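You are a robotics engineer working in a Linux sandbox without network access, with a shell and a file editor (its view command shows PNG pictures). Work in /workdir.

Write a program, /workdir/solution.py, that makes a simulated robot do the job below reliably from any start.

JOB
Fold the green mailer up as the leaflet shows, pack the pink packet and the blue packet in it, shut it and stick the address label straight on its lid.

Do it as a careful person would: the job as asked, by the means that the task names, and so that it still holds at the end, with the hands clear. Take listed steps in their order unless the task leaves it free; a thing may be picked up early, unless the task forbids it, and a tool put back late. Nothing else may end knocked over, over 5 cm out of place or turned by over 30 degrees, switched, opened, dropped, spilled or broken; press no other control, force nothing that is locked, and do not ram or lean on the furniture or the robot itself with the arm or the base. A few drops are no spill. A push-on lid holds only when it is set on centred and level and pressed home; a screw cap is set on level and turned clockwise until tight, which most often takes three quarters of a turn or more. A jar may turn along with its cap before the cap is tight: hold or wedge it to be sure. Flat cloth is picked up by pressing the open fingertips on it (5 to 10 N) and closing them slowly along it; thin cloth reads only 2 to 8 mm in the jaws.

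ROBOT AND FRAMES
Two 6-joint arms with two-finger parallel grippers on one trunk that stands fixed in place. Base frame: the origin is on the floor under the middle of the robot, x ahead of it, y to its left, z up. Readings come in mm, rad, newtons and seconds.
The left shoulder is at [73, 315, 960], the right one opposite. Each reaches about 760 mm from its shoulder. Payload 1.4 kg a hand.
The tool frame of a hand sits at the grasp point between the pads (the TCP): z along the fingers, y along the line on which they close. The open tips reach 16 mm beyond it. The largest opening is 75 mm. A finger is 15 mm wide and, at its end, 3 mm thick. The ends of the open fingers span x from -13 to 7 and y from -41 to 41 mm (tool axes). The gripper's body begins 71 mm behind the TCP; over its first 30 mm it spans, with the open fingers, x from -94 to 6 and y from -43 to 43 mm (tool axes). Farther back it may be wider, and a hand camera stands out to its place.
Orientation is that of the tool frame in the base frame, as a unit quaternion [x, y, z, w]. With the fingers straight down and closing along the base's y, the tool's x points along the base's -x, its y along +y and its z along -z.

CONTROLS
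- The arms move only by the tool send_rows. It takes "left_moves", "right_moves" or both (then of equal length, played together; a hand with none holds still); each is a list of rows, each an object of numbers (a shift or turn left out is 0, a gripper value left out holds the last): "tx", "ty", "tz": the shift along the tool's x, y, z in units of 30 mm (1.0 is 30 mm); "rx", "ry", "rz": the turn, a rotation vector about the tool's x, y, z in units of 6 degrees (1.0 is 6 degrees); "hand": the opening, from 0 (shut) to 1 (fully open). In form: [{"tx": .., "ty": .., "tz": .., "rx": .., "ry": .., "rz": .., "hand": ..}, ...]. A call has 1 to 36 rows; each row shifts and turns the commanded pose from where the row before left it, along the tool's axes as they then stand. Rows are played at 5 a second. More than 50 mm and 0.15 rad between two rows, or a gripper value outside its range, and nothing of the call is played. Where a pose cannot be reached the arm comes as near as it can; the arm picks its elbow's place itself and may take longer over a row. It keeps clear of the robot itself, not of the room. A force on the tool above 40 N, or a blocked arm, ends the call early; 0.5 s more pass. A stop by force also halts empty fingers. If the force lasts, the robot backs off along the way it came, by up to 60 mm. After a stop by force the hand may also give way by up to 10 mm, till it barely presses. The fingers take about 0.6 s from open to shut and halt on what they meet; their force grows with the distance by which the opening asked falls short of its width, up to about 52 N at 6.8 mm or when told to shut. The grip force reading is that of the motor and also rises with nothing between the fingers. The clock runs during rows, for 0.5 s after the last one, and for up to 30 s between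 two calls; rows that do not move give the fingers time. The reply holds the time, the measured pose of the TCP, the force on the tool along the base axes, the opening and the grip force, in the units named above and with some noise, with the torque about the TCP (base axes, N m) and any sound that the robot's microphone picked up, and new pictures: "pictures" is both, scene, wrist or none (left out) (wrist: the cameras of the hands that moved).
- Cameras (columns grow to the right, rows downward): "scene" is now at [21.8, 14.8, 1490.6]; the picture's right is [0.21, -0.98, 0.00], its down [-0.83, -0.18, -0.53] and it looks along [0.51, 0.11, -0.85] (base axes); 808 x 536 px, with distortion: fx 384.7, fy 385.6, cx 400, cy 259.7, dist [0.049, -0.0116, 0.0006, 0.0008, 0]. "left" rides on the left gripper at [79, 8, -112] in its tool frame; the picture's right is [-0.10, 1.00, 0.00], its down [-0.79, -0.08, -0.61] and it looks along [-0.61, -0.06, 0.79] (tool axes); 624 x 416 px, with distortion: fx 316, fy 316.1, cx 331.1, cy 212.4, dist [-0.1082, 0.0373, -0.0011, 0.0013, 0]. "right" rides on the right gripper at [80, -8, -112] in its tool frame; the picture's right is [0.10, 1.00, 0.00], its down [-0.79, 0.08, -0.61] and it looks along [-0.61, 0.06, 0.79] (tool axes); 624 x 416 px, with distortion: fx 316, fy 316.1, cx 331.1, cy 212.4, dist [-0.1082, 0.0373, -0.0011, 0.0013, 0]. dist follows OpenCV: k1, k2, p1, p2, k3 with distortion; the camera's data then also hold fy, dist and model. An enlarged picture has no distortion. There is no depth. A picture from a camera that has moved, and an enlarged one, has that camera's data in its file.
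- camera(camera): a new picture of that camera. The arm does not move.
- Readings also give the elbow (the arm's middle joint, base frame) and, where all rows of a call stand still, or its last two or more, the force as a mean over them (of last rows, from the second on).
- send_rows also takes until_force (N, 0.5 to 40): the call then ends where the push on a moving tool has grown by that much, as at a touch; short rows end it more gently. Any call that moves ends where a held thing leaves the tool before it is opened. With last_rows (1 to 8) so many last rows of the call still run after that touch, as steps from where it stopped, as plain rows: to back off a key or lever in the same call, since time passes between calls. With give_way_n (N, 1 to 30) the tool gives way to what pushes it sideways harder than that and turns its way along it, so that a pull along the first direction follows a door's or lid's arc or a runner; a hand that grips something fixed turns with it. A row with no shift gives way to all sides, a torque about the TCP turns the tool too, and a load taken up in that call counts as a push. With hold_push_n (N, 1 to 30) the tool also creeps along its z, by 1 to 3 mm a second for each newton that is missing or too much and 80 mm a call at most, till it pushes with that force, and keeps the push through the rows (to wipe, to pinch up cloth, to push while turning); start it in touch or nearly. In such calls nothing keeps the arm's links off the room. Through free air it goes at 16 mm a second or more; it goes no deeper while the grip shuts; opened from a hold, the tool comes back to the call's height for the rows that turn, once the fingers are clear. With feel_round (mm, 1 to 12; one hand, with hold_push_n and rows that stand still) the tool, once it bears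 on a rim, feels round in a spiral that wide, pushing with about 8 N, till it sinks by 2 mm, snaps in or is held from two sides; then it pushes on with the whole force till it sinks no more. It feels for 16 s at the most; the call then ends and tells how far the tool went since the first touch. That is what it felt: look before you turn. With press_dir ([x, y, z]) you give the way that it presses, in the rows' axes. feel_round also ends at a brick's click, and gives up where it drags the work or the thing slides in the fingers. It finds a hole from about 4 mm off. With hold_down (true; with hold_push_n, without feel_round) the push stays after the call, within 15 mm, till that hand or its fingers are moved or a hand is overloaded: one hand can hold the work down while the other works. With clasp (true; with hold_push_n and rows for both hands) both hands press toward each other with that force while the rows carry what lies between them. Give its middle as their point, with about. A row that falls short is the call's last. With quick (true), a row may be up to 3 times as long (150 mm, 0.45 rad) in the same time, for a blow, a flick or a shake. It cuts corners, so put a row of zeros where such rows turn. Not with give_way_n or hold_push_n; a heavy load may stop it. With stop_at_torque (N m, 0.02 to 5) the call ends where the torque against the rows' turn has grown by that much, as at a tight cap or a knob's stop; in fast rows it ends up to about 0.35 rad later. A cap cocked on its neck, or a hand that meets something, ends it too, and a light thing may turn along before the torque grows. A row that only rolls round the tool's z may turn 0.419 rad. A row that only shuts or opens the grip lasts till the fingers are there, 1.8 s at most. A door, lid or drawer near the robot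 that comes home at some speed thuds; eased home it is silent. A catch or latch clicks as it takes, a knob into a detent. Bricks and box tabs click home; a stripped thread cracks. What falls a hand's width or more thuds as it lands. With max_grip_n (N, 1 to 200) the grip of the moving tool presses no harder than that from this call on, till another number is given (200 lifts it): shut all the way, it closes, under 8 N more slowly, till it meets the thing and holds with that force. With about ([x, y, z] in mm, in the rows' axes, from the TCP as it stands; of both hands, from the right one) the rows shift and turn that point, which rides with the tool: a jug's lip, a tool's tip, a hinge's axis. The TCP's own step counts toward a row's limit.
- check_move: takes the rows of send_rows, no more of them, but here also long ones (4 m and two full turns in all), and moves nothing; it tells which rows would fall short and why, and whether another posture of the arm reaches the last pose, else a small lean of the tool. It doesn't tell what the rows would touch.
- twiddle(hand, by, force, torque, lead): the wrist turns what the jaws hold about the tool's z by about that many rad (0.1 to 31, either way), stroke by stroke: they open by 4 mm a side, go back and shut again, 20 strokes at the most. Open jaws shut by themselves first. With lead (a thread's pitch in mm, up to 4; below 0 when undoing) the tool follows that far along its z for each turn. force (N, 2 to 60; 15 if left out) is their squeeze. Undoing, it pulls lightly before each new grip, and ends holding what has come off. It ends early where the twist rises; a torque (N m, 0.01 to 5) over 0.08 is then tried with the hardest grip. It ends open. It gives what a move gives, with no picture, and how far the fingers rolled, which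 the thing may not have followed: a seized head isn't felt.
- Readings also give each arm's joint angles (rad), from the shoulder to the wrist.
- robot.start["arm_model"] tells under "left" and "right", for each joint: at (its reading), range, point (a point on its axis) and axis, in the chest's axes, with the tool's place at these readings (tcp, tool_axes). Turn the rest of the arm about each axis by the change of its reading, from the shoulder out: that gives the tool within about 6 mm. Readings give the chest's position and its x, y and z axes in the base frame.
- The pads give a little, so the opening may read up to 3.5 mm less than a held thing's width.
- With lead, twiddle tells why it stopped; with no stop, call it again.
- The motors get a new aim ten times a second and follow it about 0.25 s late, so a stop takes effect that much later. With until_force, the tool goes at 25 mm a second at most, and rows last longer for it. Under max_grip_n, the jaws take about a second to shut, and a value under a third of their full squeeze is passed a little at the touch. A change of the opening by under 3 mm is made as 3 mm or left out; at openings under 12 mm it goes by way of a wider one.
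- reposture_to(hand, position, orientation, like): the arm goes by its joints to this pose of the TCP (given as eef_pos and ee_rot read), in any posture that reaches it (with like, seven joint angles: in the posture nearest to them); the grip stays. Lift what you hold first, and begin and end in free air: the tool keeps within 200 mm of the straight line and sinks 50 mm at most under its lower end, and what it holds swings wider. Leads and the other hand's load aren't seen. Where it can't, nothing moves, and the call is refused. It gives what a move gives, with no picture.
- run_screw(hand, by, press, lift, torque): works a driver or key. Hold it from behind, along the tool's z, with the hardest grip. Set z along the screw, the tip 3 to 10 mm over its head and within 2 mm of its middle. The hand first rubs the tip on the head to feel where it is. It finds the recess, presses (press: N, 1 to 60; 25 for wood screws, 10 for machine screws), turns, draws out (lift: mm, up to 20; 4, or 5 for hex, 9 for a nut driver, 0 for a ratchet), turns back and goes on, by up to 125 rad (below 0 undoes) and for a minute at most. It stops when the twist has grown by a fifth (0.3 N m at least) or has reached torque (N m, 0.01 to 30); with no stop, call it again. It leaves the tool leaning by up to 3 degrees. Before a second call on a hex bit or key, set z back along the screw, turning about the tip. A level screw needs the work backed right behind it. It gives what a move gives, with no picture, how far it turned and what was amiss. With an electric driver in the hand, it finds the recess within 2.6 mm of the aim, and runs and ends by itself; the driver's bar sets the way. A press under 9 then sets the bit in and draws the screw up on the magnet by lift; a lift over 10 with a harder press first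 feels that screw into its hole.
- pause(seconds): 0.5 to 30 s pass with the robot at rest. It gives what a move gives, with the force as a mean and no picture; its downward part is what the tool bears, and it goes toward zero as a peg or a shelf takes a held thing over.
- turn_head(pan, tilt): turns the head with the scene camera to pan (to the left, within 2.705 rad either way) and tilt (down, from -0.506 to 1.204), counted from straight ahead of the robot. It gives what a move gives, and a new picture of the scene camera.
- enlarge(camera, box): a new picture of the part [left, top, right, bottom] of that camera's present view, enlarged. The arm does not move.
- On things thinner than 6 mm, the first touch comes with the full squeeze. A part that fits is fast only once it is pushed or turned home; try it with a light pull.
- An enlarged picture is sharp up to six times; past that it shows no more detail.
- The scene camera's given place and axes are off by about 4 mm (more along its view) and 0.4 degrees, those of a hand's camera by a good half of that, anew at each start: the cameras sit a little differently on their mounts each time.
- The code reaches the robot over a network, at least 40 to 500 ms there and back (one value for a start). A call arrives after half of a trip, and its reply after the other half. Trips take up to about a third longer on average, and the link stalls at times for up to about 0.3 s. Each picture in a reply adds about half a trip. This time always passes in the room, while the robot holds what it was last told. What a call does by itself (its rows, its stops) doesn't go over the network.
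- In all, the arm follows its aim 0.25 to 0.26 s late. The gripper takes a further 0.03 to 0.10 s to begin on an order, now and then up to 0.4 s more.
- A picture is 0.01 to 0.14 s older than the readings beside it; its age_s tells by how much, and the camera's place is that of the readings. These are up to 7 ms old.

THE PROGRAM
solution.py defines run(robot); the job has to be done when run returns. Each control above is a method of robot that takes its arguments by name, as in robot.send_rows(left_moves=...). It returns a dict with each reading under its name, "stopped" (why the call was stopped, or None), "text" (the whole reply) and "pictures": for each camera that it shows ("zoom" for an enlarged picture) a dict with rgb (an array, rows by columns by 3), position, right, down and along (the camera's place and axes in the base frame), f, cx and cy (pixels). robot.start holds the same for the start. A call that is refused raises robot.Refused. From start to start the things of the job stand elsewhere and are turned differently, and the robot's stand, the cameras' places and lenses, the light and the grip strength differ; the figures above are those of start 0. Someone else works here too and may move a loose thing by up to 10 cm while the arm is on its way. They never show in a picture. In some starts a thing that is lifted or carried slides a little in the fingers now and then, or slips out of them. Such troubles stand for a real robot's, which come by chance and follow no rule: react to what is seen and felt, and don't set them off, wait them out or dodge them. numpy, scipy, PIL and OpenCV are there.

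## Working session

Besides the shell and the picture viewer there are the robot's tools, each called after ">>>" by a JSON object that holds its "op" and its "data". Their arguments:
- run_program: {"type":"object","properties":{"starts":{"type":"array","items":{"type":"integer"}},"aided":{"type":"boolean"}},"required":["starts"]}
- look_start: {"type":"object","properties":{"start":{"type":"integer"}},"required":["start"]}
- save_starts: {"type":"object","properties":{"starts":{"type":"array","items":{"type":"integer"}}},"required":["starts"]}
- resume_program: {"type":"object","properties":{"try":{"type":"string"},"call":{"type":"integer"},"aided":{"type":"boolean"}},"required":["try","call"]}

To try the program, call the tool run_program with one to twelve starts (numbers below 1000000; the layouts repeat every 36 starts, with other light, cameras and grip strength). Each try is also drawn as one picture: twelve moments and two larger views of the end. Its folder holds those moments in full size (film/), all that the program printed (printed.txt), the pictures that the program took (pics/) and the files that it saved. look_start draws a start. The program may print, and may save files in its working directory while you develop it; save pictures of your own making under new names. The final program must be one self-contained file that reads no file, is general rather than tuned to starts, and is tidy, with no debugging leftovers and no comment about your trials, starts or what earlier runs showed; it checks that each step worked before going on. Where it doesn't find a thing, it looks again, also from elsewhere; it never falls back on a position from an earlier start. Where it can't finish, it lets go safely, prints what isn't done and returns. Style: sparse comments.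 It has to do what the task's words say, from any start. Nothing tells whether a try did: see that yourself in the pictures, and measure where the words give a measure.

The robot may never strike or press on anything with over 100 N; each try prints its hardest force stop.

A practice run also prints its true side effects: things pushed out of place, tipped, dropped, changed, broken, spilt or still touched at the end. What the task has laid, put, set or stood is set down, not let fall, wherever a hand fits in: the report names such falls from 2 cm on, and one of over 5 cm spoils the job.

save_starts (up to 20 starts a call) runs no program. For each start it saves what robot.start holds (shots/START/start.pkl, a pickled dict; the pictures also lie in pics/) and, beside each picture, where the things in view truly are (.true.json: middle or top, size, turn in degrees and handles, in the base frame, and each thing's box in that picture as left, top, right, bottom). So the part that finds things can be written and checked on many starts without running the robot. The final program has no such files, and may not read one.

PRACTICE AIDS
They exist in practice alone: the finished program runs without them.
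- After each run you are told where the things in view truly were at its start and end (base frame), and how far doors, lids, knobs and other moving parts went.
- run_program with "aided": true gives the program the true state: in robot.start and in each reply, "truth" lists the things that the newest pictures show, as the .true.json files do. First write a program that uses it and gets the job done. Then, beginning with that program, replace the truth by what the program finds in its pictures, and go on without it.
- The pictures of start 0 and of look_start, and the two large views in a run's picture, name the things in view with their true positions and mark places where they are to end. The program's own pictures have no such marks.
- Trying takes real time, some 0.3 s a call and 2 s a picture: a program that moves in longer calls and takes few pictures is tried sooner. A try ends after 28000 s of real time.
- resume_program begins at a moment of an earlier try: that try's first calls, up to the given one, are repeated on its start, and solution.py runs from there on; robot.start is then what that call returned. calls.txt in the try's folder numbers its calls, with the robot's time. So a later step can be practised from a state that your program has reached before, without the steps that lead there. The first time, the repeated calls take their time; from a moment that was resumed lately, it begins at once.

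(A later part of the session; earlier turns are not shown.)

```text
    raise Failed("the cameras do not see enough of the blank")
<run_path>.Failed: the cameras do not see enough of the blank

start 15: the program ran to its end; ended at 144 s after 53 calls; force stops 0; side effects: none; picture: runs/074_start15/film.png
truly, at the start (base frame, mm): green mailer middle [414.0, -119.0, 742.0], turned 53.0 degrees; pink packet middle [300.0, 194.0, 749.0], turned 147.0 degrees; green mailer inside top [411.0, -117.0, 743.0], turned 53.0 degrees; blue packet middle [453.0, 172.0, 749.0], turned -168.0 degrees; address label middle [555.0, -394.0, 815.0], turned -60.0 degrees; green mailer left wall top middle [320.0, -243.0, 742.0], turned to -0.0 degrees (shut 90.0, open 0.0); green mailer left outer wall middle [341.0, -215.0, 742.0], turned to 0.0 degrees (shut 90.0, open 0.0); green mailer left inner wall middle [299.0, -270.0, 742.0], turned to -0.0 degrees (shut 90.0, open 0.0); green mailer left back ear middle [276.0, -154.0, 742.0], turned to -0.0 degrees (shut 90.0, open 0.0); green mailer left front ear middle [417.0, -262.0, 742.0], turned to 0.0 degrees (shut 90.0, open 0.0); green mailer tuck flap middle [203.0, 41.0, 741.0], turned to 0.0 degrees (shut 90.0, open 0.0); green mailer right lid wing middle [331.0, 70.0, 742.0], turned to -0.0 degrees (shut 90.0, open 0.0); green mailer lid middle [271.0, -11.0, 742.0], turned to 0.0 degrees (shut 90.0, open 0.0); green mailer back wall middle [342.0, -64.0, 742.0], turned to -0.0 degrees (shut 90.0, open 0.0); green mailer left lid wing middle [210.0, -90.0, 742.0], turned to -0.0 degrees (shut 90.0, open 0.0); green mailer front wall middle [486.0, -174.0, 742.0], turned to -0.0 degrees (shut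 90.0, open 0.0)
truly, at the end (base frame, mm): green mailer middle [414.0, -119.0, 742.0], turned 53.0 degrees; pink packet middle [300.0, 194.0, 749.0], turned 147.0 degrees; green mailer inside top [411.0, -117.0, 743.0], turned 53.0 degrees; blue packet middle [453.0, 172.0, 749.0], turned -168.0 degrees; address label middle [555.0, -394.0, 815.0], turned -60.0 degrees; green mailer left inner wall middle [299.0, -270.0, 742.0], turned to -0.0 degrees (shut 90.0, open 0.0); green mailer left wall top middle [320.0, -243.0, 742.0], turned to -0.0 degrees (shut 90.0, open 0.0); green mailer left front ear middle [417.0, -262.0, 742.0], turned to 0.0 degrees (shut 90.0, open 0.0); green mailer left outer wall middle [341.0, -215.0, 742.0], turned to 0.0 degrees (shut 90.0, open 0.0); green mailer left back ear middle [276.0, -154.0, 742.0], turned to -0.0 degrees (shut 90.0, open 0.0); teal swab middle [483.0, -573.0, 755.0], turned 1.0 degrees; label feeder middle [587.0, -375.0, 777.0], turned -60.0 degrees; teal swab middle [484.0, -598.0, 755.0], turned 1.0 degrees; oil stained swab middle [484.0, -623.0, 755.0], turned 1.0 degrees; green mailer front wall middle [486.0, -174.0, 742.0], turned to -0.0 degrees (shut 90.0, open 0.0); green mailer left lid wing middle [210.0, -90.0, 742.0], turned to -0.0 degrees (shut 90.0, open 0.0)
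truly, parts that move: green mailer left wall top turns from 90 (shut) to 0 (open) degrees: -0 at the start, -0 to -0 on the way, -0 at the end; green mailer left outer wall turns from 90 (shut) to 0 (open) degrees: 0 at the start, 0 to 0 on the way, 0 at the end; green mailer left inner wall turns from 90 (shut) to 0 (open) degrees: -0 at the start, -0 to -0 on the way, -0 at the end; green mailer left back ear turns from 90 (shut) to 0 (open) degrees: -0 at the start, -0 to -0 on the way, -0 at the end; green mailer left front ear turns from 90 (shut) to 0 (open) degrees: 0 at the start, 0 to 0 on the way, 0 at the end; green mailer tuck flap turns from 90 (shut) to 0 (open) degrees: 0 at the start, 0 to 0 on the way, 0 at the end; green mailer right lid wing turns from 90 (shut) to 0 (open) degrees: -0 at the start, -0 to -0 on the way, -0 at the end; green mailer lid turns from 90 (shut) to 0 (open) degrees: 0 at the start, 0 to 0 on the way, 0 at the end

start 20: the program crashed; ended at 123 s after 52 calls; force stops 0; side effects: none; picture: runs/074_start20/film.png
truly, at the start (base frame, mm): green mailer middle [292.0, 103.0, 742.0], turned -93.0 degrees; pink packet middle [502.0, 311.0, 749.0], turned -19.0 degrees; green mailer inside top [296.0, 103.0, 743.0], turned -93.0 degrees; blue packet middle [245.0, 272.0, 752.0], turned -2.0 degrees; address label middle [327.0, -263.0, 815.0], turned -113.0 degrees; green mailer right outer wall middle [286.0, -16.0, 741.0], turned to -0.0 degrees (shut 90.0, open 0.0); green mailer right wall top middle [284.0, -51.0, 741.0], turned to 0.0 degrees (shut 90.0, open 0.0); green mailer right front ear middle [197.0, -3.0, 741.0], turned to -0.0 degrees (shut 90.0, open 0.0); green mailer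 left inner wall middle [302.0, 292.0, 741.0], turned to 0.0 degrees (shut 90.0, open 0.0); green mailer left wall top middle [300.0, 258.0, 741.0], turned to 0.0 degrees (shut 90.0, open 0.0); green mailer right inner wall middle [282.0, -86.0, 741.0], turned to 0.0 degrees (shut 90.0, open 0.0); green mailer left outer wall middle [299.0, 223.0, 741.0], turned to -0.0 degrees (shut 90.0, open 0.0); green mailer right back ear middle [375.0, -12.0, 742.0], turned to -0.0 degrees (shut 90.0, open 0.0); green mailer left front ear middle [209.0, 219.0, 741.0], turned to -0.0 degrees (shut 90.0, open 0.0); green mailer front wall middle [202.0, 108.0, 741.0], turned to -0.0 degrees (shut 90.0, open 0.0); green mailer left back ear middle [387.0, 210.0, 742.0], turned to 0.0 degrees (shut 90.0, open 0.0)
truly, at the end (base frame, mm): green mailer middle [292.0, 103.0, 742.0], turned -93.0 degrees; pink packet middle [502.0, 311.0, 749.0], turned -19.0 degrees; green mailer inside top [296.0, 103.0, 743.0], turned -93.0 degrees; blue packet middle [245.0, 272.0, 752.0], turned -2.0 degrees; address label middle [327.0, -263.0, 815.0], turned -113.0 degrees; label feeder middle [361.0, -277.0, 777.0], turned -113.0 degrees; green mailer left inner wall middle [302.0, 292.0, 741.0], turned to 0.0 degrees (shut 90.0, open 0.0); green mailer left wall top middle [300.0, 258.0, 741.0], turned to 0.0 degrees (shut 90.0, open 0.0); green mailer left outer wall middle [299.0, 223.0, 741.0], turned to -0.0 degrees (shut 90.0, open 0.0); teal swab middle [462.0, -447.0, 755.0], turned 2.0 degrees; teal swab middle [463.0, -472.0, 755.0], turned 2.0 degrees; green mailer left front ear middle [209.0, 219.0, 741.0], turned to -0.0 degrees (shut 90.0, open 0.0); oil stained swab middle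 [464.0, -497.0, 755.0], turned 2.0 degrees; green mailer left back ear middle [387.0, 210.0, 742.0], turned to 0.0 degrees (shut 90.0, open 0.0); teal swab middle [464.0, -522.0, 755.0], turned 2.0 degrees; swab rest middle [464.0, -522.0, 747.0], turned -88.0 degrees
truly, parts that move: green mailer right outer wall turns from 90 (shut) to 0 (open) degrees: -0 at the start, -0 to -0 on the way, -0 at the end; green mailer right wall top turns from 90 (shut) to 0 (open) degrees: 0 at the start, 0 to 0 on the way, 0 at the end; green mailer right front ear turns from 90 (shut) to 0 (open) degrees: -0 at the start, -0 to -0 on the way, -0 at the end; green mailer left inner wall turns from 90 (shut) to 0 (open) degrees: 0 at the start, 0 to 0 on the way, 0 at the end; green mailer left wall top turns from 90 (shut) to 0 (open) degrees: 0 at the start, 0 to 0 on the way, 0 at the end; green mailer right inner wall turns from 90 (shut) to 0 (open) degrees: 0 at the start, 0 to 0 on the way, 0 at the end; green mailer left outer wall turns from 90 (shut) to 0 (open) degrees: -0 at the start, -0 to -0 on the way, -0 at the end; green mailer right back ear turns from 90 (shut) to 0 (open) degrees: -0 at the start, -0 to -0 on the way, -0 at the end
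Traceback (most recent call last):
  File "solution.py", line 1084, in run
    b.calibrate(10)
    ~~~~~~~~~~~^^^^
  File "solution.py", line 1041, in calibrate
    self.adjust()
    ~~~~~~~~~~~^^
  File "solution.py", line 1058, in adjust
    raise Failed("the cameras do not see enough of the blank")
<run_path>.Failed: the cameras do not see enough of the blank

start 22: the program crashed; ended at 5 s after 2 calls; force stops 0; side effects: none; picture: runs/074_start22/film.png
truly, at the start (base frame, mm): green mailer middle [258.0, -178.0, 741.0], turned -97.0 degrees; pink packet middle [263.0, 212.0, 749.0], turned -2.0 degrees; green mailer inside top [262.0, -179.0, 743.0], turned -97.0 degrees; blue packet middle [482.0, 59.0, 749.0], turned 129.0 degrees; address label middle [331.0, -516.0, 815.0], turned -100.0 degrees; green mailer left inner wall middle [282.0, 10.0, 741.0], turned to 0.0 degrees (shut 90.0, open 0.0); green mailer left wall top middle [277.0, -24.0, 741.0], turned to 0.0 degrees (shut 90.0, open 0.0); green mailer left outer wall middle [273.0, -59.0, 741.0], turned to -0.0 degrees (shut 90.0, open 0.0); green mailer left front ear middle [183.0, -56.0, 741.0], turned to -0.0 degrees (shut 90.0, open 0.0); green mailer left back ear middle [360.0, -79.0, 741.0], turned to 0.0 degrees (shut 90.0, open 0.0); green mailer right back ear middle [332.0, -300.0, 741.0], turned to 0.0 degrees (shut 90.0, open 0.0); green mailer right outer wall middle [243.0, -297.0, 741.0], turned to -0.0 degrees (shut 90.0, open 0.0); green mailer back wall middle [348.0, -190.0, 741.0], turned to -0.0 degrees (shut 90.0, open 0.0); green mailer right wall top middle [238.0, -332.0, 741.0], turned to 0.0 degrees (shut 90.0, open 0.0); green mailer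 front wall middle [168.0, -167.0, 741.0], turned to 0.0 degrees (shut 90.0, open 0.0); green mailer right lid wing middle [424.0, -300.0, 741.0], turned to 0.0 degrees (shut 90.0, open 0.0)
truly, at the end (base frame, mm): green mailer middle [258.0, -178.0, 741.0], turned -97.0 degrees; pink packet middle [263.0, 212.0, 749.0], turned -2.0 degrees; green mailer inside top [262.0, -179.0, 743.0], turned -97.0 degrees; blue packet middle [482.0, 59.0, 749.0], turned 129.0 degrees; address label middle [331.0, -516.0, 815.0], turned -100.0 degrees; green mailer right back ear middle [332.0, -300.0, 741.0], turned to 0.0 degrees (shut 90.0, open 0.0); green mailer right outer wall middle [243.0, -297.0, 741.0], turned to -0.0 degrees (shut 90.0, open 0.0); green mailer back wall middle [348.0, -190.0, 741.0], turned to -0.0 degrees (shut 90.0, open 0.0); green mailer right wall top middle [238.0, -332.0, 741.0], turned to 0.0 degrees (shut 90.0, open 0.0); green mailer right lid wing middle [424.0, -300.0, 741.0], turned to 0.0 degrees (shut 90.0, open 0.0); green mailer right inner wall middle [234.0, -366.0, 741.0], turned to 0.0 degrees (shut 90.0, open 0.0); green mailer lid middle [436.0, -201.0, 741.0], turned to -0.0 degrees (shut 90.0, open 0.0); green mailer right front ear middle [155.0, -277.0, 741.0], turned to -0.0 degrees (shut 90.0, open 0.0); green mailer front wall middle [168.0, -167.0, 741.0], turned to 0.0 degrees (shut 90.0, open 0.0); green mailer left back ear middle [360.0, -79.0, 741.0], turned to 0.0 degrees (shut 90.0, open 0.0); label feeder middle [368.0, -522.0, 777.0], turned -100.0 degrees
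truly, parts that move: green mailer left inner wall turns from 90 (shut) to 0 (open) degrees: 0 at the start, 0 to 0 on the way, 0 at the end; green mailer left wall top turns from 90 (shut) to 0 (open) degrees: 0 at the start, 0 to 0 on the way, 0 at the end; green mailer left outer wall turns from 90 (shut) to 0 (open) degrees: -0 at the start, -0 to -0 on the way, -0 at the end; green mailer left front ear turns from 90 (shut) to 0 (open) degrees: -0 at the start, -0 to -0 on the way, -0 at the end; green mailer left back ear turns from 90 (shut) to 0 (open) degrees: 0 at the start, 0 to 0 on the way, 0 at the end; green mailer right back ear turns from 90 (shut) to 0 (open) degrees: 0 at the start, 0 to 0 on the way, 0 at the end; green mailer right outer wall turns from 90 (shut) to 0 (open) degrees: -0 at the start, -0 to -0 on the way, -0 at the end; green mailer back wall turns from 90 (shut) to 0 (open) degrees: -0 at the start, -0 to -0 on the way, -0 at the end
Traceback (most recent call last):
  File "solution.py", line 1080, in run
    b=Surveyor(robot); b.rest(); v=b.view(*AREA)
                       ~~~~~~^^
  File "solution.py", line 995, in rest
    self.travel(arm, self.resting(arm))
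    ~~~~~~~~~~~^^^^^^^^^^^^^^^^^^^^^^^^
  File "solution.py", line 897, in travel
    raise Failed(f"the {arm.name} arm was stopped on its way")
<run_path>.Failed: the left arm was stopped on its way

start 25: the program ran to its end; ended at 116 s after 51 calls; force stops 0; side effects: none; picture: runs/074_start25/film.png
truly, at the start (base frame, mm): green mailer middle [390.0, -9.0, 742.0], turned -90.0 degrees; pink packet middle [367.0, 291.0, 749.0], turned -114.0 degrees; green mailer inside top [394.0, -9.0, 743.0], turned -90.0 degrees; blue packet middle [596.0, 221.0, 749.0], turned 99.0 degrees; address label middle [543.0, -362.0, 815.0], turned -86.0 degrees; green mailer right front ear middle [301.0, -120.0, 742.0], turned to -0.0 degrees (shut 90.0, open 0.0); green mailer right outer wall middle [390.0, -129.0, 742.0], turned to 0.0 degrees (shut 90.0, open 0.0); green mailer right wall top middle [390.0, -163.0, 742.0], turned to -0.0 degrees (shut 90.0, open 0.0); green mailer right inner wall middle [390.0, -198.0, 742.0], turned to -0.0 degrees (shut 90.0, open 0.0); green mailer front wall middle [300.0, -9.0, 742.0], turned to -0.0 degrees (shut 90.0, open 0.0); green mailer left front ear middle [301.0, 102.0, 742.0], turned to 0.0 degrees (shut 90.0, open 0.0); green mailer right back ear middle [479.0, -120.0, 742.0], turned to -0.0 degrees (shut 90.0, open 0.0); green mailer left wall top middle [390.0, 146.0, 742.0], turned to -0.0 degrees (shut 90.0, open 0.0); green mailer left outer wall middle [390.0, 111.0, 742.0], turned to 0.0 degrees (shut 90.0, open 0.0); green mailer left inner wall middle [390.0, 181.0, 742.0], turned to -0.0 degrees (shut 90.0, open 0.0); green mailer back wall middle [481.0, -8.0, 742.0], turned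 to -0.1 degrees (shut 90.0, open 0.0)
truly, at the end (base frame, mm): green mailer middle [390.0, -9.0, 742.0], turned -90.0 degrees; pink packet middle [367.0, 291.0, 749.0], turned -114.0 degrees; green mailer inside top [394.0, -9.0, 743.0], turned -90.0 degrees; blue packet middle [596.0, 221.0, 749.0], turned 99.0 degrees; address label middle [543.0, -362.0, 815.0], turned -86.0 degrees; green mailer right inner wall middle [390.0, -198.0, 742.0], turned to -0.0 degrees (shut 90.0, open 0.0); green mailer right wall top middle [390.0, -163.0, 742.0], turned to -0.0 degrees (shut 90.0, open 0.0); green mailer left inner wall middle [390.0, 181.0, 742.0], turned to -0.0 degrees (shut 90.0, open 0.0); label feeder middle [580.0, -359.0, 777.0], turned -86.0 degrees; green mailer right front ear middle [301.0, -120.0, 742.0], turned to -0.0 degrees (shut 90.0, open 0.0); green mailer left wall top middle [390.0, 146.0, 742.0], turned to -0.0 degrees (shut 90.0, open 0.0); green mailer right outer wall middle [390.0, -129.0, 742.0], turned to 0.0 degrees (shut 90.0, open 0.0); teal swab middle [543.0, -539.0, 755.0], turned 1.0 degrees; green mailer left front ear middle [301.0, 102.0, 742.0], turned to 0.0 degrees (shut 90.0, open 0.0); teal swab middle [544.0, -564.0, 755.0], turned 1.0 degrees; green mailer left outer wall middle [390.0, 111.0, 742.0], turned to 0.0 degrees (shut 90.0, open 0.0)
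truly, parts that move: green mailer right front ear turns from 90 (shut) to 0 (open) degrees: -0 at the start, -0 to -0 on the way, -0 at the end; green mailer right outer wall turns from 90 (shut) to 0 (open) degrees: 0 at the start, 0 to 0 on the way, 0 at the end; green mailer right wall top turns from 90 (shut) to 0 (open) degrees: -0 at the start, -0 to -0 on the way, -0 at the end; green mailer right inner wall turns from 90 (shut) to 0 (open) degrees: -0 at the start, -0 to -0 on the way, -0 at the end; green mailer front wall turns from 90 (shut) to 0 (open) degrees: -0 at the start, -0 to -0 on the way, -0 at the end; green mailer left front ear turns from 90 (shut) to 0 (open) degrees: 0 at the start, 0 to 0 on the way, 0 at the end; green mailer right back ear turns from 90 (shut) to 0 (open) degrees: -0 at the start, -0 to -0 on the way, -0 at the end; green mailer left wall top turns from 90 (shut) to 0 (open) degrees: -0 at the start, -0 to -0 on the way, -0 at the end

start 27: the program ran to its end; ended at 134 s after 51 calls; force stops 0; side effects: none; picture: runs/074_start27/film.png
truly, at the start (base frame, mm): green mailer middle [535.0, -111.0, 742.0], turned 85.0 degrees; pink packet middle [475.0, 291.0, 749.0], turned 174.0 degrees; green mailer inside top [531.0, -111.0, 743.0], turned 85.0 degrees; blue packet middle [516.0, 187.0, 749.0], turned -34.0 degrees; address label middle [389.0, -369.0, 815.0], turned -124.0 degrees; green mailer right lid wing middle [365.0, 6.0, 742.0], turned to -0.0 degrees (shut 90.0, open 0.0); green mailer left lid wing middle [346.0, -194.0, 742.0], turned to -0.0 degrees (shut 90.0, open 0.0); green mailer tuck flap middle [271.0, -86.0, 741.0], turned to 0.0 degrees (shut 90.0, open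 0.0); green mailer lid middle [356.0, -94.0, 742.0], turned to -0.0 degrees (shut 90.0, open 0.0); green mailer right back ear middle [456.0, 8.0, 742.0], turned to -0.0 degrees (shut 90.0, open 0.0); green mailer left back ear middle [436.0, -213.0, 742.0], turned to -0.0 degrees (shut 90.0, open 0.0); green mailer back wall middle [445.0, -102.0, 742.0], turned to -0.0 degrees (shut 90.0, open 0.0); green mailer right inner wall middle [552.0, 77.0, 742.0], turned to -0.0 degrees (shut 90.0, open 0.0); green mailer right wall top middle [549.0, 43.0, 742.0], turned to -0.0 degrees (shut 90.0, open 0.0); green mailer right outer wall middle [546.0, 9.0, 742.0], turned to -0.0 degrees (shut 90.0, open 0.0); label feeder middle [419.0, -390.0, 777.0], turned -124.0 degrees
truly, at the end (base frame, mm): green mailer middle [535.0, -111.0, 742.0], turned 85.0 degrees; pink packet middle [475.0, 291.0, 749.0], turned 174.0 degrees; green mailer inside top [531.0, -111.0, 743.0], turned 85.0 degrees; blue packet middle [516.0, 187.0, 749.0], turned -34.0 degrees; address label middle [389.0, -369.0, 815.0], turned -124.0 degrees; label feeder middle [419.0, -390.0, 777.0], turned -124.0 degrees; green mailer left lid wing middle [346.0, -194.0, 742.0], turned to -0.0 degrees (shut 90.0, open 0.0); teal swab middle [421.0, -560.0, 755.0], turned -5.0 degrees; teal swab middle [419.0, -585.0, 755.0], turned -5.0 degrees; green mailer left back ear middle [436.0, -213.0, 742.0], turned to -0.0 degrees (shut 90.0, open 0.0); green mailer left inner wall middle [517.0, -299.0, 742.0], turned to -0.0 degrees (shut 90.0, open 0.0); oil stained swab middle [417.0, -610.0, 755.0], turned -5.0 degrees; green mailer left wall top middle [520.0, -265.0, 742.0], turned to -0.0 degrees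 (shut 90.0, open 0.0); teal swab middle [415.0, -635.0, 755.0], turned -5.0 degrees; swab rest middle [415.0, -635.0, 747.0], turned -95.0 degrees; green mailer left outer wall middle [524.0, -230.0, 742.0], turned to -0.0 degrees (shut 90.0, open 0.0)
truly, parts that move: green mailer right lid wing turns from 90 (shut) to 0 (open) degrees: -0 at the start, -0 to -0 on the way, -0 at the end; green mailer left lid wing turns from 90 (shut) to 0 (open) degrees: -0 at the start, -0 to -0 on the way, -0 at the end; green mailer tuck flap turns from 90 (shut) to 0 (open) degrees: 0 at the start, 0 to 0 on the way, 0 at the end; green mailer lid turns from 90 (shut) to 0 (open) degrees: -0 at the start, -0 to -0 on the way, -0 at the end; green mailer right back ear turns from 90 (shut) to 0 (open) degrees: -0 at the start, -0 to -0 on the way, -0 at the end; green mailer left back ear turns from 90 (shut) to 0 (open) degrees: -0 at the start, -0 to -0 on the way, -0 at the end; green mailer back wall turns from 90 (shut) to 0 (open) degrees: -0 at the start, -0 to -0 on the way, -0 at the end; green mailer right inner wall turns from 90 (shut) to 0 (open) degrees: -0 at the start, -0 to -0 on the way, -0 at the end

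start 31: the program ran to its end; ended at 117 s after 52 calls; force stops 0; side effects: none; picture: runs/074_start31/film.png
truly, at the start (base frame, mm): green mailer middle [408.0, 77.0, 741.0], turned -127.0 degrees; pink packet middle [470.0, 357.0, 749.0], turned 62.0 degrees; green mailer inside top [411.0, 75.0, 743.0], turned -127.0 degrees; blue packet middle [572.0, 190.0, 752.0], turned -88.0 degrees; address label middle [466.0, -357.0, 815.0], turned -72.0 degrees; green mailer right inner wall middle [295.0, -74.0, 741.0], turned to 0.0 degrees (shut 90.0, open 0.0); green mailer right wall top middle [315.0, -47.0, 741.0], turned to 0.0 degrees (shut 90.0, open 0.0); green mailer right outer wall middle [336.0, -19.0, 741.0], turned to 0.0 degrees (shut 90.0, open 0.0); green mailer right front ear middle [270.0, 42.0, 742.0], turned to -0.0 degrees (shut 90.0, open 0.0); green mailer right back ear middle [413.0, -65.0, 741.0], turned to 0.0 degrees (shut 90.0, open 0.0); green mailer left front ear middle [404.0, 220.0, 742.0], turned to -0.0 degrees (shut 90.0, open 0.0); green mailer front wall middle [336.0, 131.0, 742.0], turned to -0.0 degrees (shut 90.0, open 0.0); green mailer left outer wall middle [480.0, 173.0, 741.0], turned to -0.0 degrees (shut 90.0, open 0.0); green mailer left wall top middle [501.0, 201.0, 741.0], turned to 0.0 degrees (shut 90.0, open 0.0); green mailer back wall middle [481.0, 23.0, 741.0], turned to 0.0 degrees (shut 90.0, open 0.0); green mailer right lid wing middle [492.0, -111.0, 741.0], turned to 0.0 degrees (shut 90.0, open 0.0)
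truly, at the end (base frame, mm): green mailer middle [408.0, 77.0, 741.0], turned -127.0 degrees; pink packet middle [470.0, 357.0, 749.0], turned 62.0 degrees; green mailer inside top [411.0, 75.0, 743.0], turned -127.0 degrees; blue packet middle [572.0, 190.0, 752.0], turned -88.0 degrees; address label middle [466.0, -357.0, 815.0], turned -72.0 degrees; label feeder middle [501.0, -345.0, 777.0], turned -72.0 degrees; teal swab middle [468.0, -504.0, 755.0], turned -6.0 degrees; teal swab middle [465.0, -529.0, 755.0], turned -6.0 degrees; green mailer left front ear middle [404.0, 220.0, 742.0], turned to -0.0 degrees (shut 90.0, open 0.0); oil stained swab middle [462.0, -554.0, 755.0], turned -6.0 degrees; teal swab middle [460.0, -579.0, 755.0], turned -6.0 degrees; swab rest middle [460.0, -579.0, 747.0], turned -96.0 degrees; teal swab middle [457.0, -604.0, 755.0], turned -6.0 degrees; green mailer front wall middle [336.0, 131.0, 742.0], turned to -0.0 degrees (shut 90.0, open 0.0); teal swab middle [454.0, -629.0, 755.0], turned -6.0 degrees; green mailer left inner wall middle [522.0, 229.0, 741.0], turned to 0.0 degrees (shut 90.0, open 0.0)
truly, parts that move: green mailer right inner wall turns from 90 (shut) to 0 (open) degrees: 0 at the start, 0 to 0 on the way, 0 at the end; green mailer right wall top turns from 90 (shut) to 0 (open) degrees: 0 at the start, 0 to 0 on the way, 0 at the end; green mailer right outer wall turns from 90 (shut) to 0 (open) degrees: 0 at the start, 0 to 0 on the way, 0 at the end; green mailer right front ear turns from 90 (shut) to 0 (open) degrees: -0 at the start, -0 to -0 on the way, -0 at the end; green mailer right back ear turns from 90 (shut) to 0 (open) degrees: 0 at the start, 0 to 0 on the way, 0 at the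 end; green mailer left front ear turns from 90 (shut) to 0 (open) degrees: -0 at the start, -0 to -0 on the way, -0 at the end; green mailer front wall turns from 90 (shut) to 0 (open) degrees: -0 at the start, -0 to -0 on the way, -0 at the end; green mailer left outer wall turns from 90 (shut) to 0 (open) degrees: -0 at the start, -0 to -0 on the way, -0 at the end
```

```bash
cd /workdir && cat runs/074_start25/log.txt | cut -c1-200; for d in runs/074_*; do echo $d $(grep -A1 rms $d/log.txt | tr -d '\n'); done; ls runs/074_start25/pics | head
```

```text
sight t 7.4 340 0 5.2 0.4
sight t 13.1 167 2 13.3 3.8
sight t 16.5 179 0 11.0 2.5
sight t 21.1 179 0 15.8 4.6
sight t 24.7 108 0 9.4 3.7
sight t 28.3 84 1 7.7 3.1
sight t 32.0 53 65 40.1 10.6
sight t 38.4 135 5 12.7 3.1
sight t 50.7 221 1 6.8 1.6
sight t 54.4 136 3 9.4 3.6
sight t 59.0 111 0 9.4 3.7
sight t 69.7 141 1 17.5 4.6
sight t 74.4 142 1 9.4 5.6
sight t 77.6 165 1 15.8 6.3
sight t 81.1 170 0 22.4 5.6
sight t 85.1 148 3 32.3 5.2
sight t 88.7 143 1 17.8 5.3
sight t 96.2 143 2 20.3 4.0
sight t 100.5 192 2 21.8 4.6
sight t 103.9 137 0 14.6 5.7
sight t 107.2 150 1 21.2 4.5
adjusted [ 0.1 -0.3  0.1 -0.4 -0.3 -0.6 -0.7  0.2  0.1 -0.  -0.4 -0.1 -0.1 -0.2 -0.2  0.1 -0.1  0.1 -0.3  0.1 -0.1  0.9  0.6  0.7  1.   0.3  0.2 -0.2 -0.3 -0.3 -0.3  0.1  0.
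 -0.  -0.2  0.  -0.3 -0.4  0.5 -0.3 -0.2 -0.5  0.1 -0.  -0.2] 
rms [9.2 0.5 0.6 0.9 1.2 0.5 1.5 1.  0.9 1.8 1.9 2.2 1.8 1.9 1.2 2.3 0.8 1.3 1.2] [389.  -11.2 740. ]
112.0
runs/074_start10 rms [1.9 1.2 1.2 0.9 0.8 0.9 0.7 0.8 0.6 1. 0.7 0.8 1.2 1.3 0.8 0.8 0.6 0.5] [ 398.1 -164.4 740. ]136.1
runs/074_start11 rms [6.2 0.8 0.7 1. 1.1 1.4 0.9 0.7 0.8 0.6 0.8 0.8 0.8 1.6 0.9 0.7 0.9] [ 287.3 -128.9 740. ]128.9
runs/074_start13
runs/074_start15 rms [1.7 0.8 1. 1.2 2. 1.7 1. 2. 2. 1.1 2.2 2.4 1. 2.8 2.6 1.2 2.3] [ 424.3 -119.3 740. ]140.2
runs/074_start20
runs/074_start22
runs/074_start25 rms [9.2 0.5 0.6 0.9 1.2 0.5 1.5 1. 0.9 1.8 1.9 2.2 1.8 1.9 1.2 2.3 0.8 1.3 1.2] [389. -11.2 740. ]112.0
runs/074_start27 rms [2.5 0.9 1.6 1.2 0.9 1. 0.9 1. 1.2 1.4 0.9 1.2 1.1 0.7 1.5 1.8 1. 1.6 0.4] [ 529.9 -115.9 740. ]129.5
runs/074_start31 rms [2.5 2.1 0.9 1.8 1.7 1.5 1.4 2.6 1.1 2.9 1.7 2. 3.1] [407. 73.5 740. ]113.0
runs/074_start4 rms [3.4 1.6 0.5 0.5 1.6 1.2 1.2 1.6 1. 1.3 1.2 0.8 0.7 0.8 0.7 0.3 1. 1. 0.7 1.1] [ 504.5 -124.8 740. ]126.3
runs/074_start5 rms [3.4 1.2 0.8 1.7 0.5 0.7 1. 1.3 0.8 1.2 1.1 1.4 1.6 1.1 0.7 0.9 1.3 1.2 1.8] [362.1 -7.3 740. ]123.6
runs/074_start9 rms [1. 0.5 0.4 0.8 0.9 0.8 0.6 0.6 0.6 0.8 0.9 0.7 1.1 1.1 0.4 0.6] [325.9 -75.8 740. ]106.2
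000_left.json
000_left.png
000_right.json
000_right.png
000_scene.json
000_scene.png
001_scene.json
001_scene.png
005_zoom.json
005_zoom.png
```

```bash
cd /workdir && ls && wc -l src/*.py && cat src/core.py
```

```text
build.py
calib0.py
calib1.py
calib2.py
calib3.py
calib4.py
calib5.py
dry.py
fit25.py
gen_cal.py
kin.py
last.sh
lib.py
mont.py
pics
rect.py
rep.sh
runs
scan.py
shots
solution.py
src
start0
stiff.py
summ.py
tmp
    80 src/blank.py
     5 src/cal25.py
   376 src/core.py
    74 src/dev.py
    79 src/dev2.py
    15 src/e1.py
    44 src/e10.py
    23 src/e11.py
    52 src/e12.py
    20 src/e2.py
    22 src/e3.py
    29 src/e4.py
    57 src/e5.py
    13 src/e6.py
    35 src/e7.py
    18 src/e8.py
    23 src/e9.py
    82 src/ex.py
    14 src/f1.py
   263 src/fold.py
    21 src/g1.py
     6 src/g2.py
    30 src/g3.py
    21 src/h1.py
    73 src/label.py
   170 src/lid.py
   129 src/mover.py
    99 src/plan.py
    58 src/shape.py
   206 src/sight.py
   104 src/survey.py
    39 src/t0.py
    14 src/x1.py
  2294 total
import math
import re
from collections import namedtuple
from functools import lru_cache, partial

import cv2
import numpy as np
from scipy.optimize import least_squares
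from scipy.sparse.csgraph import dijkstra
from scipy.spatial import ConvexHull
from scipy.spatial.transform import Rotation

TABLE = 740.0
DOWN = np.diag([-1.0, 1.0, -1.0])
Q_LOW = np.array([-2.58, -1.535, 0.035, -1.535, 0.035, -2.059])
Q_HIGH = np.array([3.01, 2.059, 3.054, 1.535, 3.106, 2.059])
LAG = np.radians([0.17, 0.5, 0.36, 0.23, 0.34, 0.3])
STIFFNESS = np.array([80.0, 80.0, 80.0, 10.0, 10.0, 10.0])
FLEX = np.radians([0.04, 0.04, 0.04, 0.33, 0.35, 0.1])
TIP = np.array([1.0, 0.0, 14.5])
UP = np.array([0.0, 0.0, 1.0])
NONE = np.zeros(3)
WIDEST = 75.0


class Failed(Exception):
    pass


def sin(degrees):
    return math.sin(math.radians(degrees))


def cos(degrees):
    return math.cos(math.radians(degrees))


def cross(a, b):
    return np.array([a[1] * b[2] - a[2] * b[1], a[2] * b[0] - a[0] * b[2], a[0] * b[1] - a[1] * b[0]])


def unit(v):
    v = np.asarray(v, float)
    return v / np.linalg.norm(v, axis=-1, keepdims=True)


def rot_x(a):
    c, s = math.cos(a), math.sin(a)
    return np.array([[1, 0, 0], [0, c, -s], [0, s, c]])


def rot_y(a):
    c, s = math.cos(a), math.sin(a)
    return np.array([[c, 0, s], [0, 1, 0], [-s, 0, c]])


def rot_z(a):
    c, s = math.cos(a), math.sin(a)
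    return np.array([[c, -s, 0], [s, c, 0], [0, 0, 1]])


def rot_exp(v):
    return cv2.Rodrigues(np.asarray(v, float))[0]


def rot_log(R):
    return Rotation.from_matrix(R).as_rotvec()


def frame(R=None, p=(0, 0, 0)):
    T = np.eye(4)
    if R is not None:
        T[:3, :3] = R
    T[:3, 3] = p
    return T


def inverse(T):
    return frame(T[:3, :3].T, -T[:3, :3].T @ T[:3, 3])


def apply(T, p):
    return np.asarray(p, float) @ T[:3, :3].T + T[:3, 3]


def nudge(x, about=(0, 0, 0)):
    R = rot_exp(x[3:6])
    return frame(R, x[:3] + np.asarray(about) - R @ about)


def shifted(T, d):
    return frame(T[:3, :3], T[:3, 3] + d)


def blend(A, B, s):
    R = A[:3, :3] @ rot_exp(s * rot_log(A[:3, :3].T @ B[:3, :3]))
    return frame(R, A[:3, 3] + s * (B[:3, 3] - A[:3, 3]))


def gap(A, B):
    c = (np.trace(A[:3, :3].T @ B[:3, :3]) - 1) / 2
    return np.linalg.norm(B[:3, 3] - A[:3, 3]), math.acos(min(1.0, max(-1.0, c)))


def wrap(a):
    return (a + math.pi) % (2 * math.pi) - math.pi


def attitude(yaw=0.0, pitch=0.0, roll=0.0):
    """Fingers down at zero; pitch swings them along the heading, roll to its left (degrees)."""
    return rot_z(math.radians(yaw)) @ rot_y(-math.radians(pitch)) @ rot_x(math.radians(roll)) @ DOWN


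class Arm:
    """Kinematics of one arm, with the errors between its readings and its true pose."""

    def __init__(self, name):
        self.name = name
        self.side = 1 if name == "left" else -1
        self.shoulder = np.array([60.0, 300.0 * self.side, 960.0])
        self.offset = np.zeros(6)
        self.base = np.eye(4)
        self.mount = np.eye(4)
        self.trim = np.zeros(6)
        self.way = np.zeros(6)
        self.lead = np.zeros(6)
        self.grip = 1.0
        self.q = self.aim = self.sent = None

    def links(self, q):
        s = self.side
        yaw = rot_z(-s * q[0])
        shoulder = self.shoulder + yaw @ [20, 0, 0]
        elbow = shoulder + yaw @ rot_y(q[1]) @ [0, 0, 264]
        wrist = elbow + yaw @ rot_y(q[1] + q[2]) @ [-60, 0, 245]
        R = yaw @ rot_y(q[1] + q[2] + q[3] - math.pi)
        knuckle = wrist - 74 * R[:, 2]
        R = R @ rot_x(s * (q[4] - math.pi / 2)) @ rot_z(s * q[5]) @ DOWN
        return frame(R, knuckle + R @ [44, 0, 166.3]), np.array([shoulder, elbow, wrist, knuckle])

    def joints_for(self, T):
        s = self.side
        d = apply(T, [-44, 0, -166.3]) - self.shoulder
        heading = math.atan2(d[1], d[0])
        M = rot_z(-heading) @ T[:3, :3] @ DOWN
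        tilt = math.atan2(M[0, 2], M[2, 2])
        r = math.hypot(d[0], d[1]) - 20 + 74 * math.sin(tilt)
        z = d[2] + 74 * math.cos(tilt)
        reach, fore = math.hypot(r, z), math.hypot(245, 60)
        bend = math.acos(max(-1.0, min(1.0, (reach ** 2 - 264 ** 2 - fore ** 2) / (2 * 264 * fore))))
        q2 = math.atan2(r, z) - math.atan2(fore * math.sin(bend), 264 + fore * math.cos(bend))
        q3 = bend + math.atan2(60, 245)
        return np.array([-s * heading, q2, q3, tilt + math.pi - q2 - q3,
                         math.pi / 2 - s * math.asin(M[1, 2]), s * math.atan2(M[1, 0], M[1, 1])])

    def sag(self, q):
        T, (shoulder, elbow, wrist, knuckle) = self.links(q)
        out = np.array([math.cos(q[0]), -self.side * math.sin(q[0]), 0])
        mass = apply(T, [-35, 0, -105])
        lever = mass - knuckle
        weight = np.array([-lever[1], lever[0], 0]) * 0.00687
        turn = cross([-out[1], out[0], 0], wrist - knuckle) * self.side / 74
        g = np.array([0, (5.5 * elbow + 16.5 * wrist + 3.4 * knuckle + 6.9 * mass - 32.3 * shoulder) @ out / 1000 + 1.4,
                      0, (5.6 * knuckle + 6.87 * mass - 12.47 * wrist) @ out / 1000,
                      weight @ turn, -self.side * weight @ T[:3, 2]])
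        return np.radians(g * [0, 0.04, 0, 0.33, 0.35, 0.1] + np.tanh(g / 0.03) * [0, 0, 0, 0.09, 0.05, 0.15])

    def true_pose(self, q, way=0.0):
        return self.base @ self.links(q + self.offset + self.sag(q) - [0.0023 * way, 0, 0, 0, 0, 0])[0]

    def solve(self, T):
        q = self.joints_for(inverse(self.base) @ T) - self.offset
        return q - self.sag(q)

    def levers(self, q, at=TIP):
        """Joint torques (N m) per newton at a tool point."""
        T, (shoulder, elbow, wrist, knuckle) = self.links(q)
        s, p = self.side, apply(T, at)
        across = np.array([s * math.sin(q[0]), math.cos(q[0]), 0])
        axes = [[0, 0, -s], across, across, across, s * cross(across, wrist - knuckle) / 74, -s * T[:3, 2]]
        return cross(np.transpose(axes), (p - [self.shoulder, shoulder, elbow, wrist, knuckle, knuckle]).T).T / 1000

    def lean(self, q, force, at=TIP):
        """How far the command must lead the joints for the tool point to exert this force."""
        return self.levers(q, at) @ force * (1 / STIFFNESS + FLEX)

    def exerted(self, at=TIP):
        """The force that a tool point exerts, judged by how far the joints trail their command."""
        trail = (self.joints_for(self.sent) - self.q) / LAG
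        return np.linalg.lstsq(self.levers(self.q, at) / (STIFFNESS * LAG)[:, None], trail, rcond=None)[0]

    def shortfall(self, at=TIP):
        """The further force at a tool point that would bring it to its goal."""
        return np.linalg.solve(self.give(at) + np.eye(3), self.miss(at))

    def give(self, at=TIP):
        """How far (mm) a tool point yields to each newton."""
        J = self.levers(self.q, at)
        return 1000 * J.T @ (J / STIFFNESS[:, None])

    def miss(self, at=TIP):
        return apply(self.goal, at) - apply(self.pose, at)

    def slack(self, q):
        """Distance (rad) to the nearest joint limit or to the stretched elbow."""
        return min((q - Q_LOW).min(), (Q_HIGH - q).min(), q[2] - 0.4)

    def check(self, qs):
        worst = min(qs, key=self.slack)
        if self.slack(worst) < -0.02:
            raise Failed(f"the {self.name} arm does not reach (joints {np.round(worst, 2).tolist()})")
        return qs

    @property
    def pose(self):
        load = (self.aim + self.lead - self.q) * STIFFNESS * self.lead.any()
        return self.true_pose(self.q - FLEX * load, self.way[0])

    @property
    def goal(self):
        return self.true_pose(self.aim)


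class Body:
    """The robot, commanded in true poses."""

    clicks = 0

    def __init__(self, robot):
        self.robot = robot
        self.left, self.right = self.arms = Arm("left"), Arm("right")
        self.take(robot.start)
        for arm in self.arms:
            self.resync(arm)

    def take(self, reply):
        self.reply = reply
        self.clicks += str(reply.get("heard")).count("click")
        for arm in self.arms:
            n = arm.name
            if n + "_eef_pos" not in reply:
                continue
            arm.read = frame(Rotation.from_quat(reply[n + "_ee_rot"]).as_matrix(), reply[n + "_eef_pos"])
            arm.q = np.array(reply[n + "_joint angles"])[[0, 1, 3, 4, 5, 6]]
            arm.force = np.array(reply.get(n + "_mean force", reply[n + "_wrist_force"]))
            arm.opening = reply[n + "_opening"]
        return reply

    def resync(self, arm):
        arm.sent, arm.aim, arm.trim, arm.lead = arm.read.copy(), arm.q.copy(), np.zeros(6), np.zeros(6)

    def rows(self, arm, steps):
        out = []
        for q, grip, lead in steps:
            arm.way = np.clip(arm.way + (q - arm.aim) / 0.004, -1, 1)
            arm.trim = arm.trim * np.exp(-np.abs(q - arm.aim) / 0.05)
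            arm.aim, arm.lead = q, lead
            T = arm.links(q + arm.trim + LAG * arm.way + lead)[0]
            step = inverse(arm.sent) @ T
            arm.sent = T
            values = np.r_[step[:3, 3] / 30, np.degrees(rot_log(step[:3, :3])) / 6]
            row = dict(zip(("tx", "ty", "tz", "rx", "ry", "rz"), values.tolist()))
            if grip is not None:
                row["hand"] = arm.grip = float(grip)
            out.append(row)
        return out

    def parted(self, paths, grips, leads):
        """Each arm's (joints, grip, lead) row by row, with long steps cut up."""
        n = len(next(iter(paths.values())))
        steps = {a: [(a.aim, None, a.lead)] for a in paths}
        for i in range(n):
            ends = {a: (qs[i], leads[a][i] if a in leads else a.lead) for a, qs in paths.items()}
            starts = {a: steps[a][-1] for a in paths}
            sizes = [gap(a.links(starts[a][0] + starts[a][2])[0], a.links(q + lead)[0]) for a, (q, lead) in ends.items()]
            swings = [np.abs(q - starts[a][0]).max() / 0.2 for a, (q, _) in ends.items()]
            parts = math.ceil(max(1, *swings, *(max(d / 36, turn / 0.11) for d, turn in sizes)))
            for arm, (q, lead) in ends.items():
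                q0, _, lead0 = starts[arm]
                grip = grips[arm][i] if np.ndim(grips.get(arm)) else grips.get(arm)
                steps[arm] += [(q0 + (q - q0) * k / parts, grip, lead0 + (lead - lead0) * k / parts)
                               for k in range(1, parts + 1)]
        return {a: rows[1:] for a, rows in steps.items()}

    def play(self, paths, grips=None, leads=None, **options):
        """Play joint paths of equal length, one per arm."""
        steps = self.parted(paths, grips or {}, leads or {})
        for i in range(0, len(next(iter(steps.values()))), 36):
            moves = {a.name + "_moves": self.rows(a, rows[i:i + 36]) for a, rows in steps.items()}
            reply = self.take(self.robot.send_rows(**moves, **options))
            if reply["stopped"] or "out of reach" in reply["text"]:
                for arm in paths:
                    self.resync(arm)
                # Card that eases between open jaws ends a call like a lost load; the rest is played on.
                eased = re.search(r"row (\d+).*held thing", reply["text"])
                if not eased:
                    return False
                rest = {arm: list(zip(*rows[i + int(eased[1]) - 1:])) for arm, rows in steps.items()}
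                return self.play(*({arm: parts[k] for arm, parts in rest.items()} for k in range(3)), **options)
        return True

    def push(self, arm, poses, force, at=TIP, step=30.0, rows=4, grip=None):
        """Follow the poses while the force exerted at the tool point goes over to this one."""
        qs = self.line(arm, poses, step, 0.1) if poses else [arm.aim]
        qs += qs[-1:] * (rows - len(qs))
        share = [min(1.0, (i + 1) / rows) for i in range(len(qs))]
        leads = [(1 - s) * arm.lead + s * arm.lean(q, np.asarray(force, float), at) for q, s in zip(qs, share)]
        return self.play({arm: qs}, {arm: grip}, {arm: leads})

    def steer(self, arm, poses, forces, at=TIP, grip=None):
        """Follow the poses, one a row, exerting these forces at the tool point."""
        qs = [arm.solve(T) for T in poses]
        arm.check(qs)
        return self.play({arm: qs}, {arm: grip}, {arm: [arm.lean(q, f, at) for q, f in zip(qs, forces)]})

    def stride(self, arm, T, force, at=TIP, rows=2, grip=None):
        """Go over to this pose and this force at the tool point in a few rows."""
        q, = arm.check([arm.solve(T)])
        lead, shares = arm.lean(q, np.asarray(force, float), at), np.arange(1, rows + 1) / rows
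        return self.play({arm: [arm.aim + s * (q - arm.aim) for s in shares]}, {arm: grip},
                         {arm: [arm.lead + s * (lead - arm.lead) for s in shares]})

    def line(self, arm, poses, step, turn):
        """Joint path through the poses in straight pieces."""
        out, last = [], arm.goal
        for T in poses:
            d, a = gap(last, T)
            n = max(1, math.ceil(max(d / step, a / turn)))
            out += [arm.solve(blend(last, T, (i + 1) / n)) for i in range(n)]
            last = T
        return arm.check(out)

    def move(self, arm, poses, step=30.0, turn=0.12, grip=None, **options):
        poses = [poses] if isinstance(poses, np.ndarray) else poses
        return self.play({arm: self.line(arm, poses, step, turn)}, {arm: grip}, **options)

    def sweep(self, arm, q, start=None):
        """Joint path that is straight in joint space."""
        start = arm.aim if start is None else start
        n = max(1, math.ceil(np.abs(q - start).max() / 0.1))
        while True:
            qs = [start + (q - start) * i / n for i in range(n + 1)]
            poses = [arm.links(k)[0] for k in qs]
            if all(d < 38 and a < 0.115 for d, a in map(gap, poses, poses[1:])):
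                return qs[1:]
            n += 1 + n // 6

    def swing(self, targets, grips=None):
        paths = {a: self.sweep(a, q) for a, q in targets.items()}
        n = max(map(len, paths.values()))
        return self.play({a: p + p[-1:] * (n - len(p)) for a, p in paths.items()}, grips)

    def hold(self, arm, rows=1, grip=None, **options):
        return self.play({arm: [arm.aim] * rows}, {arm: grip}, **options)

    def settle(self, *arms, tolerance=1.0, tries=4):
        """Work the joints against their friction until the free hands stand where they were sent."""
        for _ in range(tries):
            late = [a for a in arms if gap(a.true_pose(a.q), a.goal)[0] > tolerance]
            if not late:
                break
            for arm in late:
                miss = arm.aim - arm.q
                off, way = np.abs(miss) > 0.0012, np.sign(miss)
                further = off & (arm.way * way > 0.9)
                arm.trim = np.clip(np.where(further, arm.trim + 0.8 * miss, arm.trim * np.where(off, 0.5, 1)), -0.02, 0.02)
                arm.way = np.where(off, way, arm.way)
            self.play({a: [a.aim] for a in late})


def aimed(point, z, x, at=TIP):
    """Pose with the fingers along z, the camera side toward x and the tool point `at` on point."""
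    z = unit(z)
    x = unit(np.asarray(x, float) - np.dot(x, z) * z)
    R = np.column_stack([x, cross(z, x), z])
    return frame(R, np.asarray(point, float) - R @ at)
```

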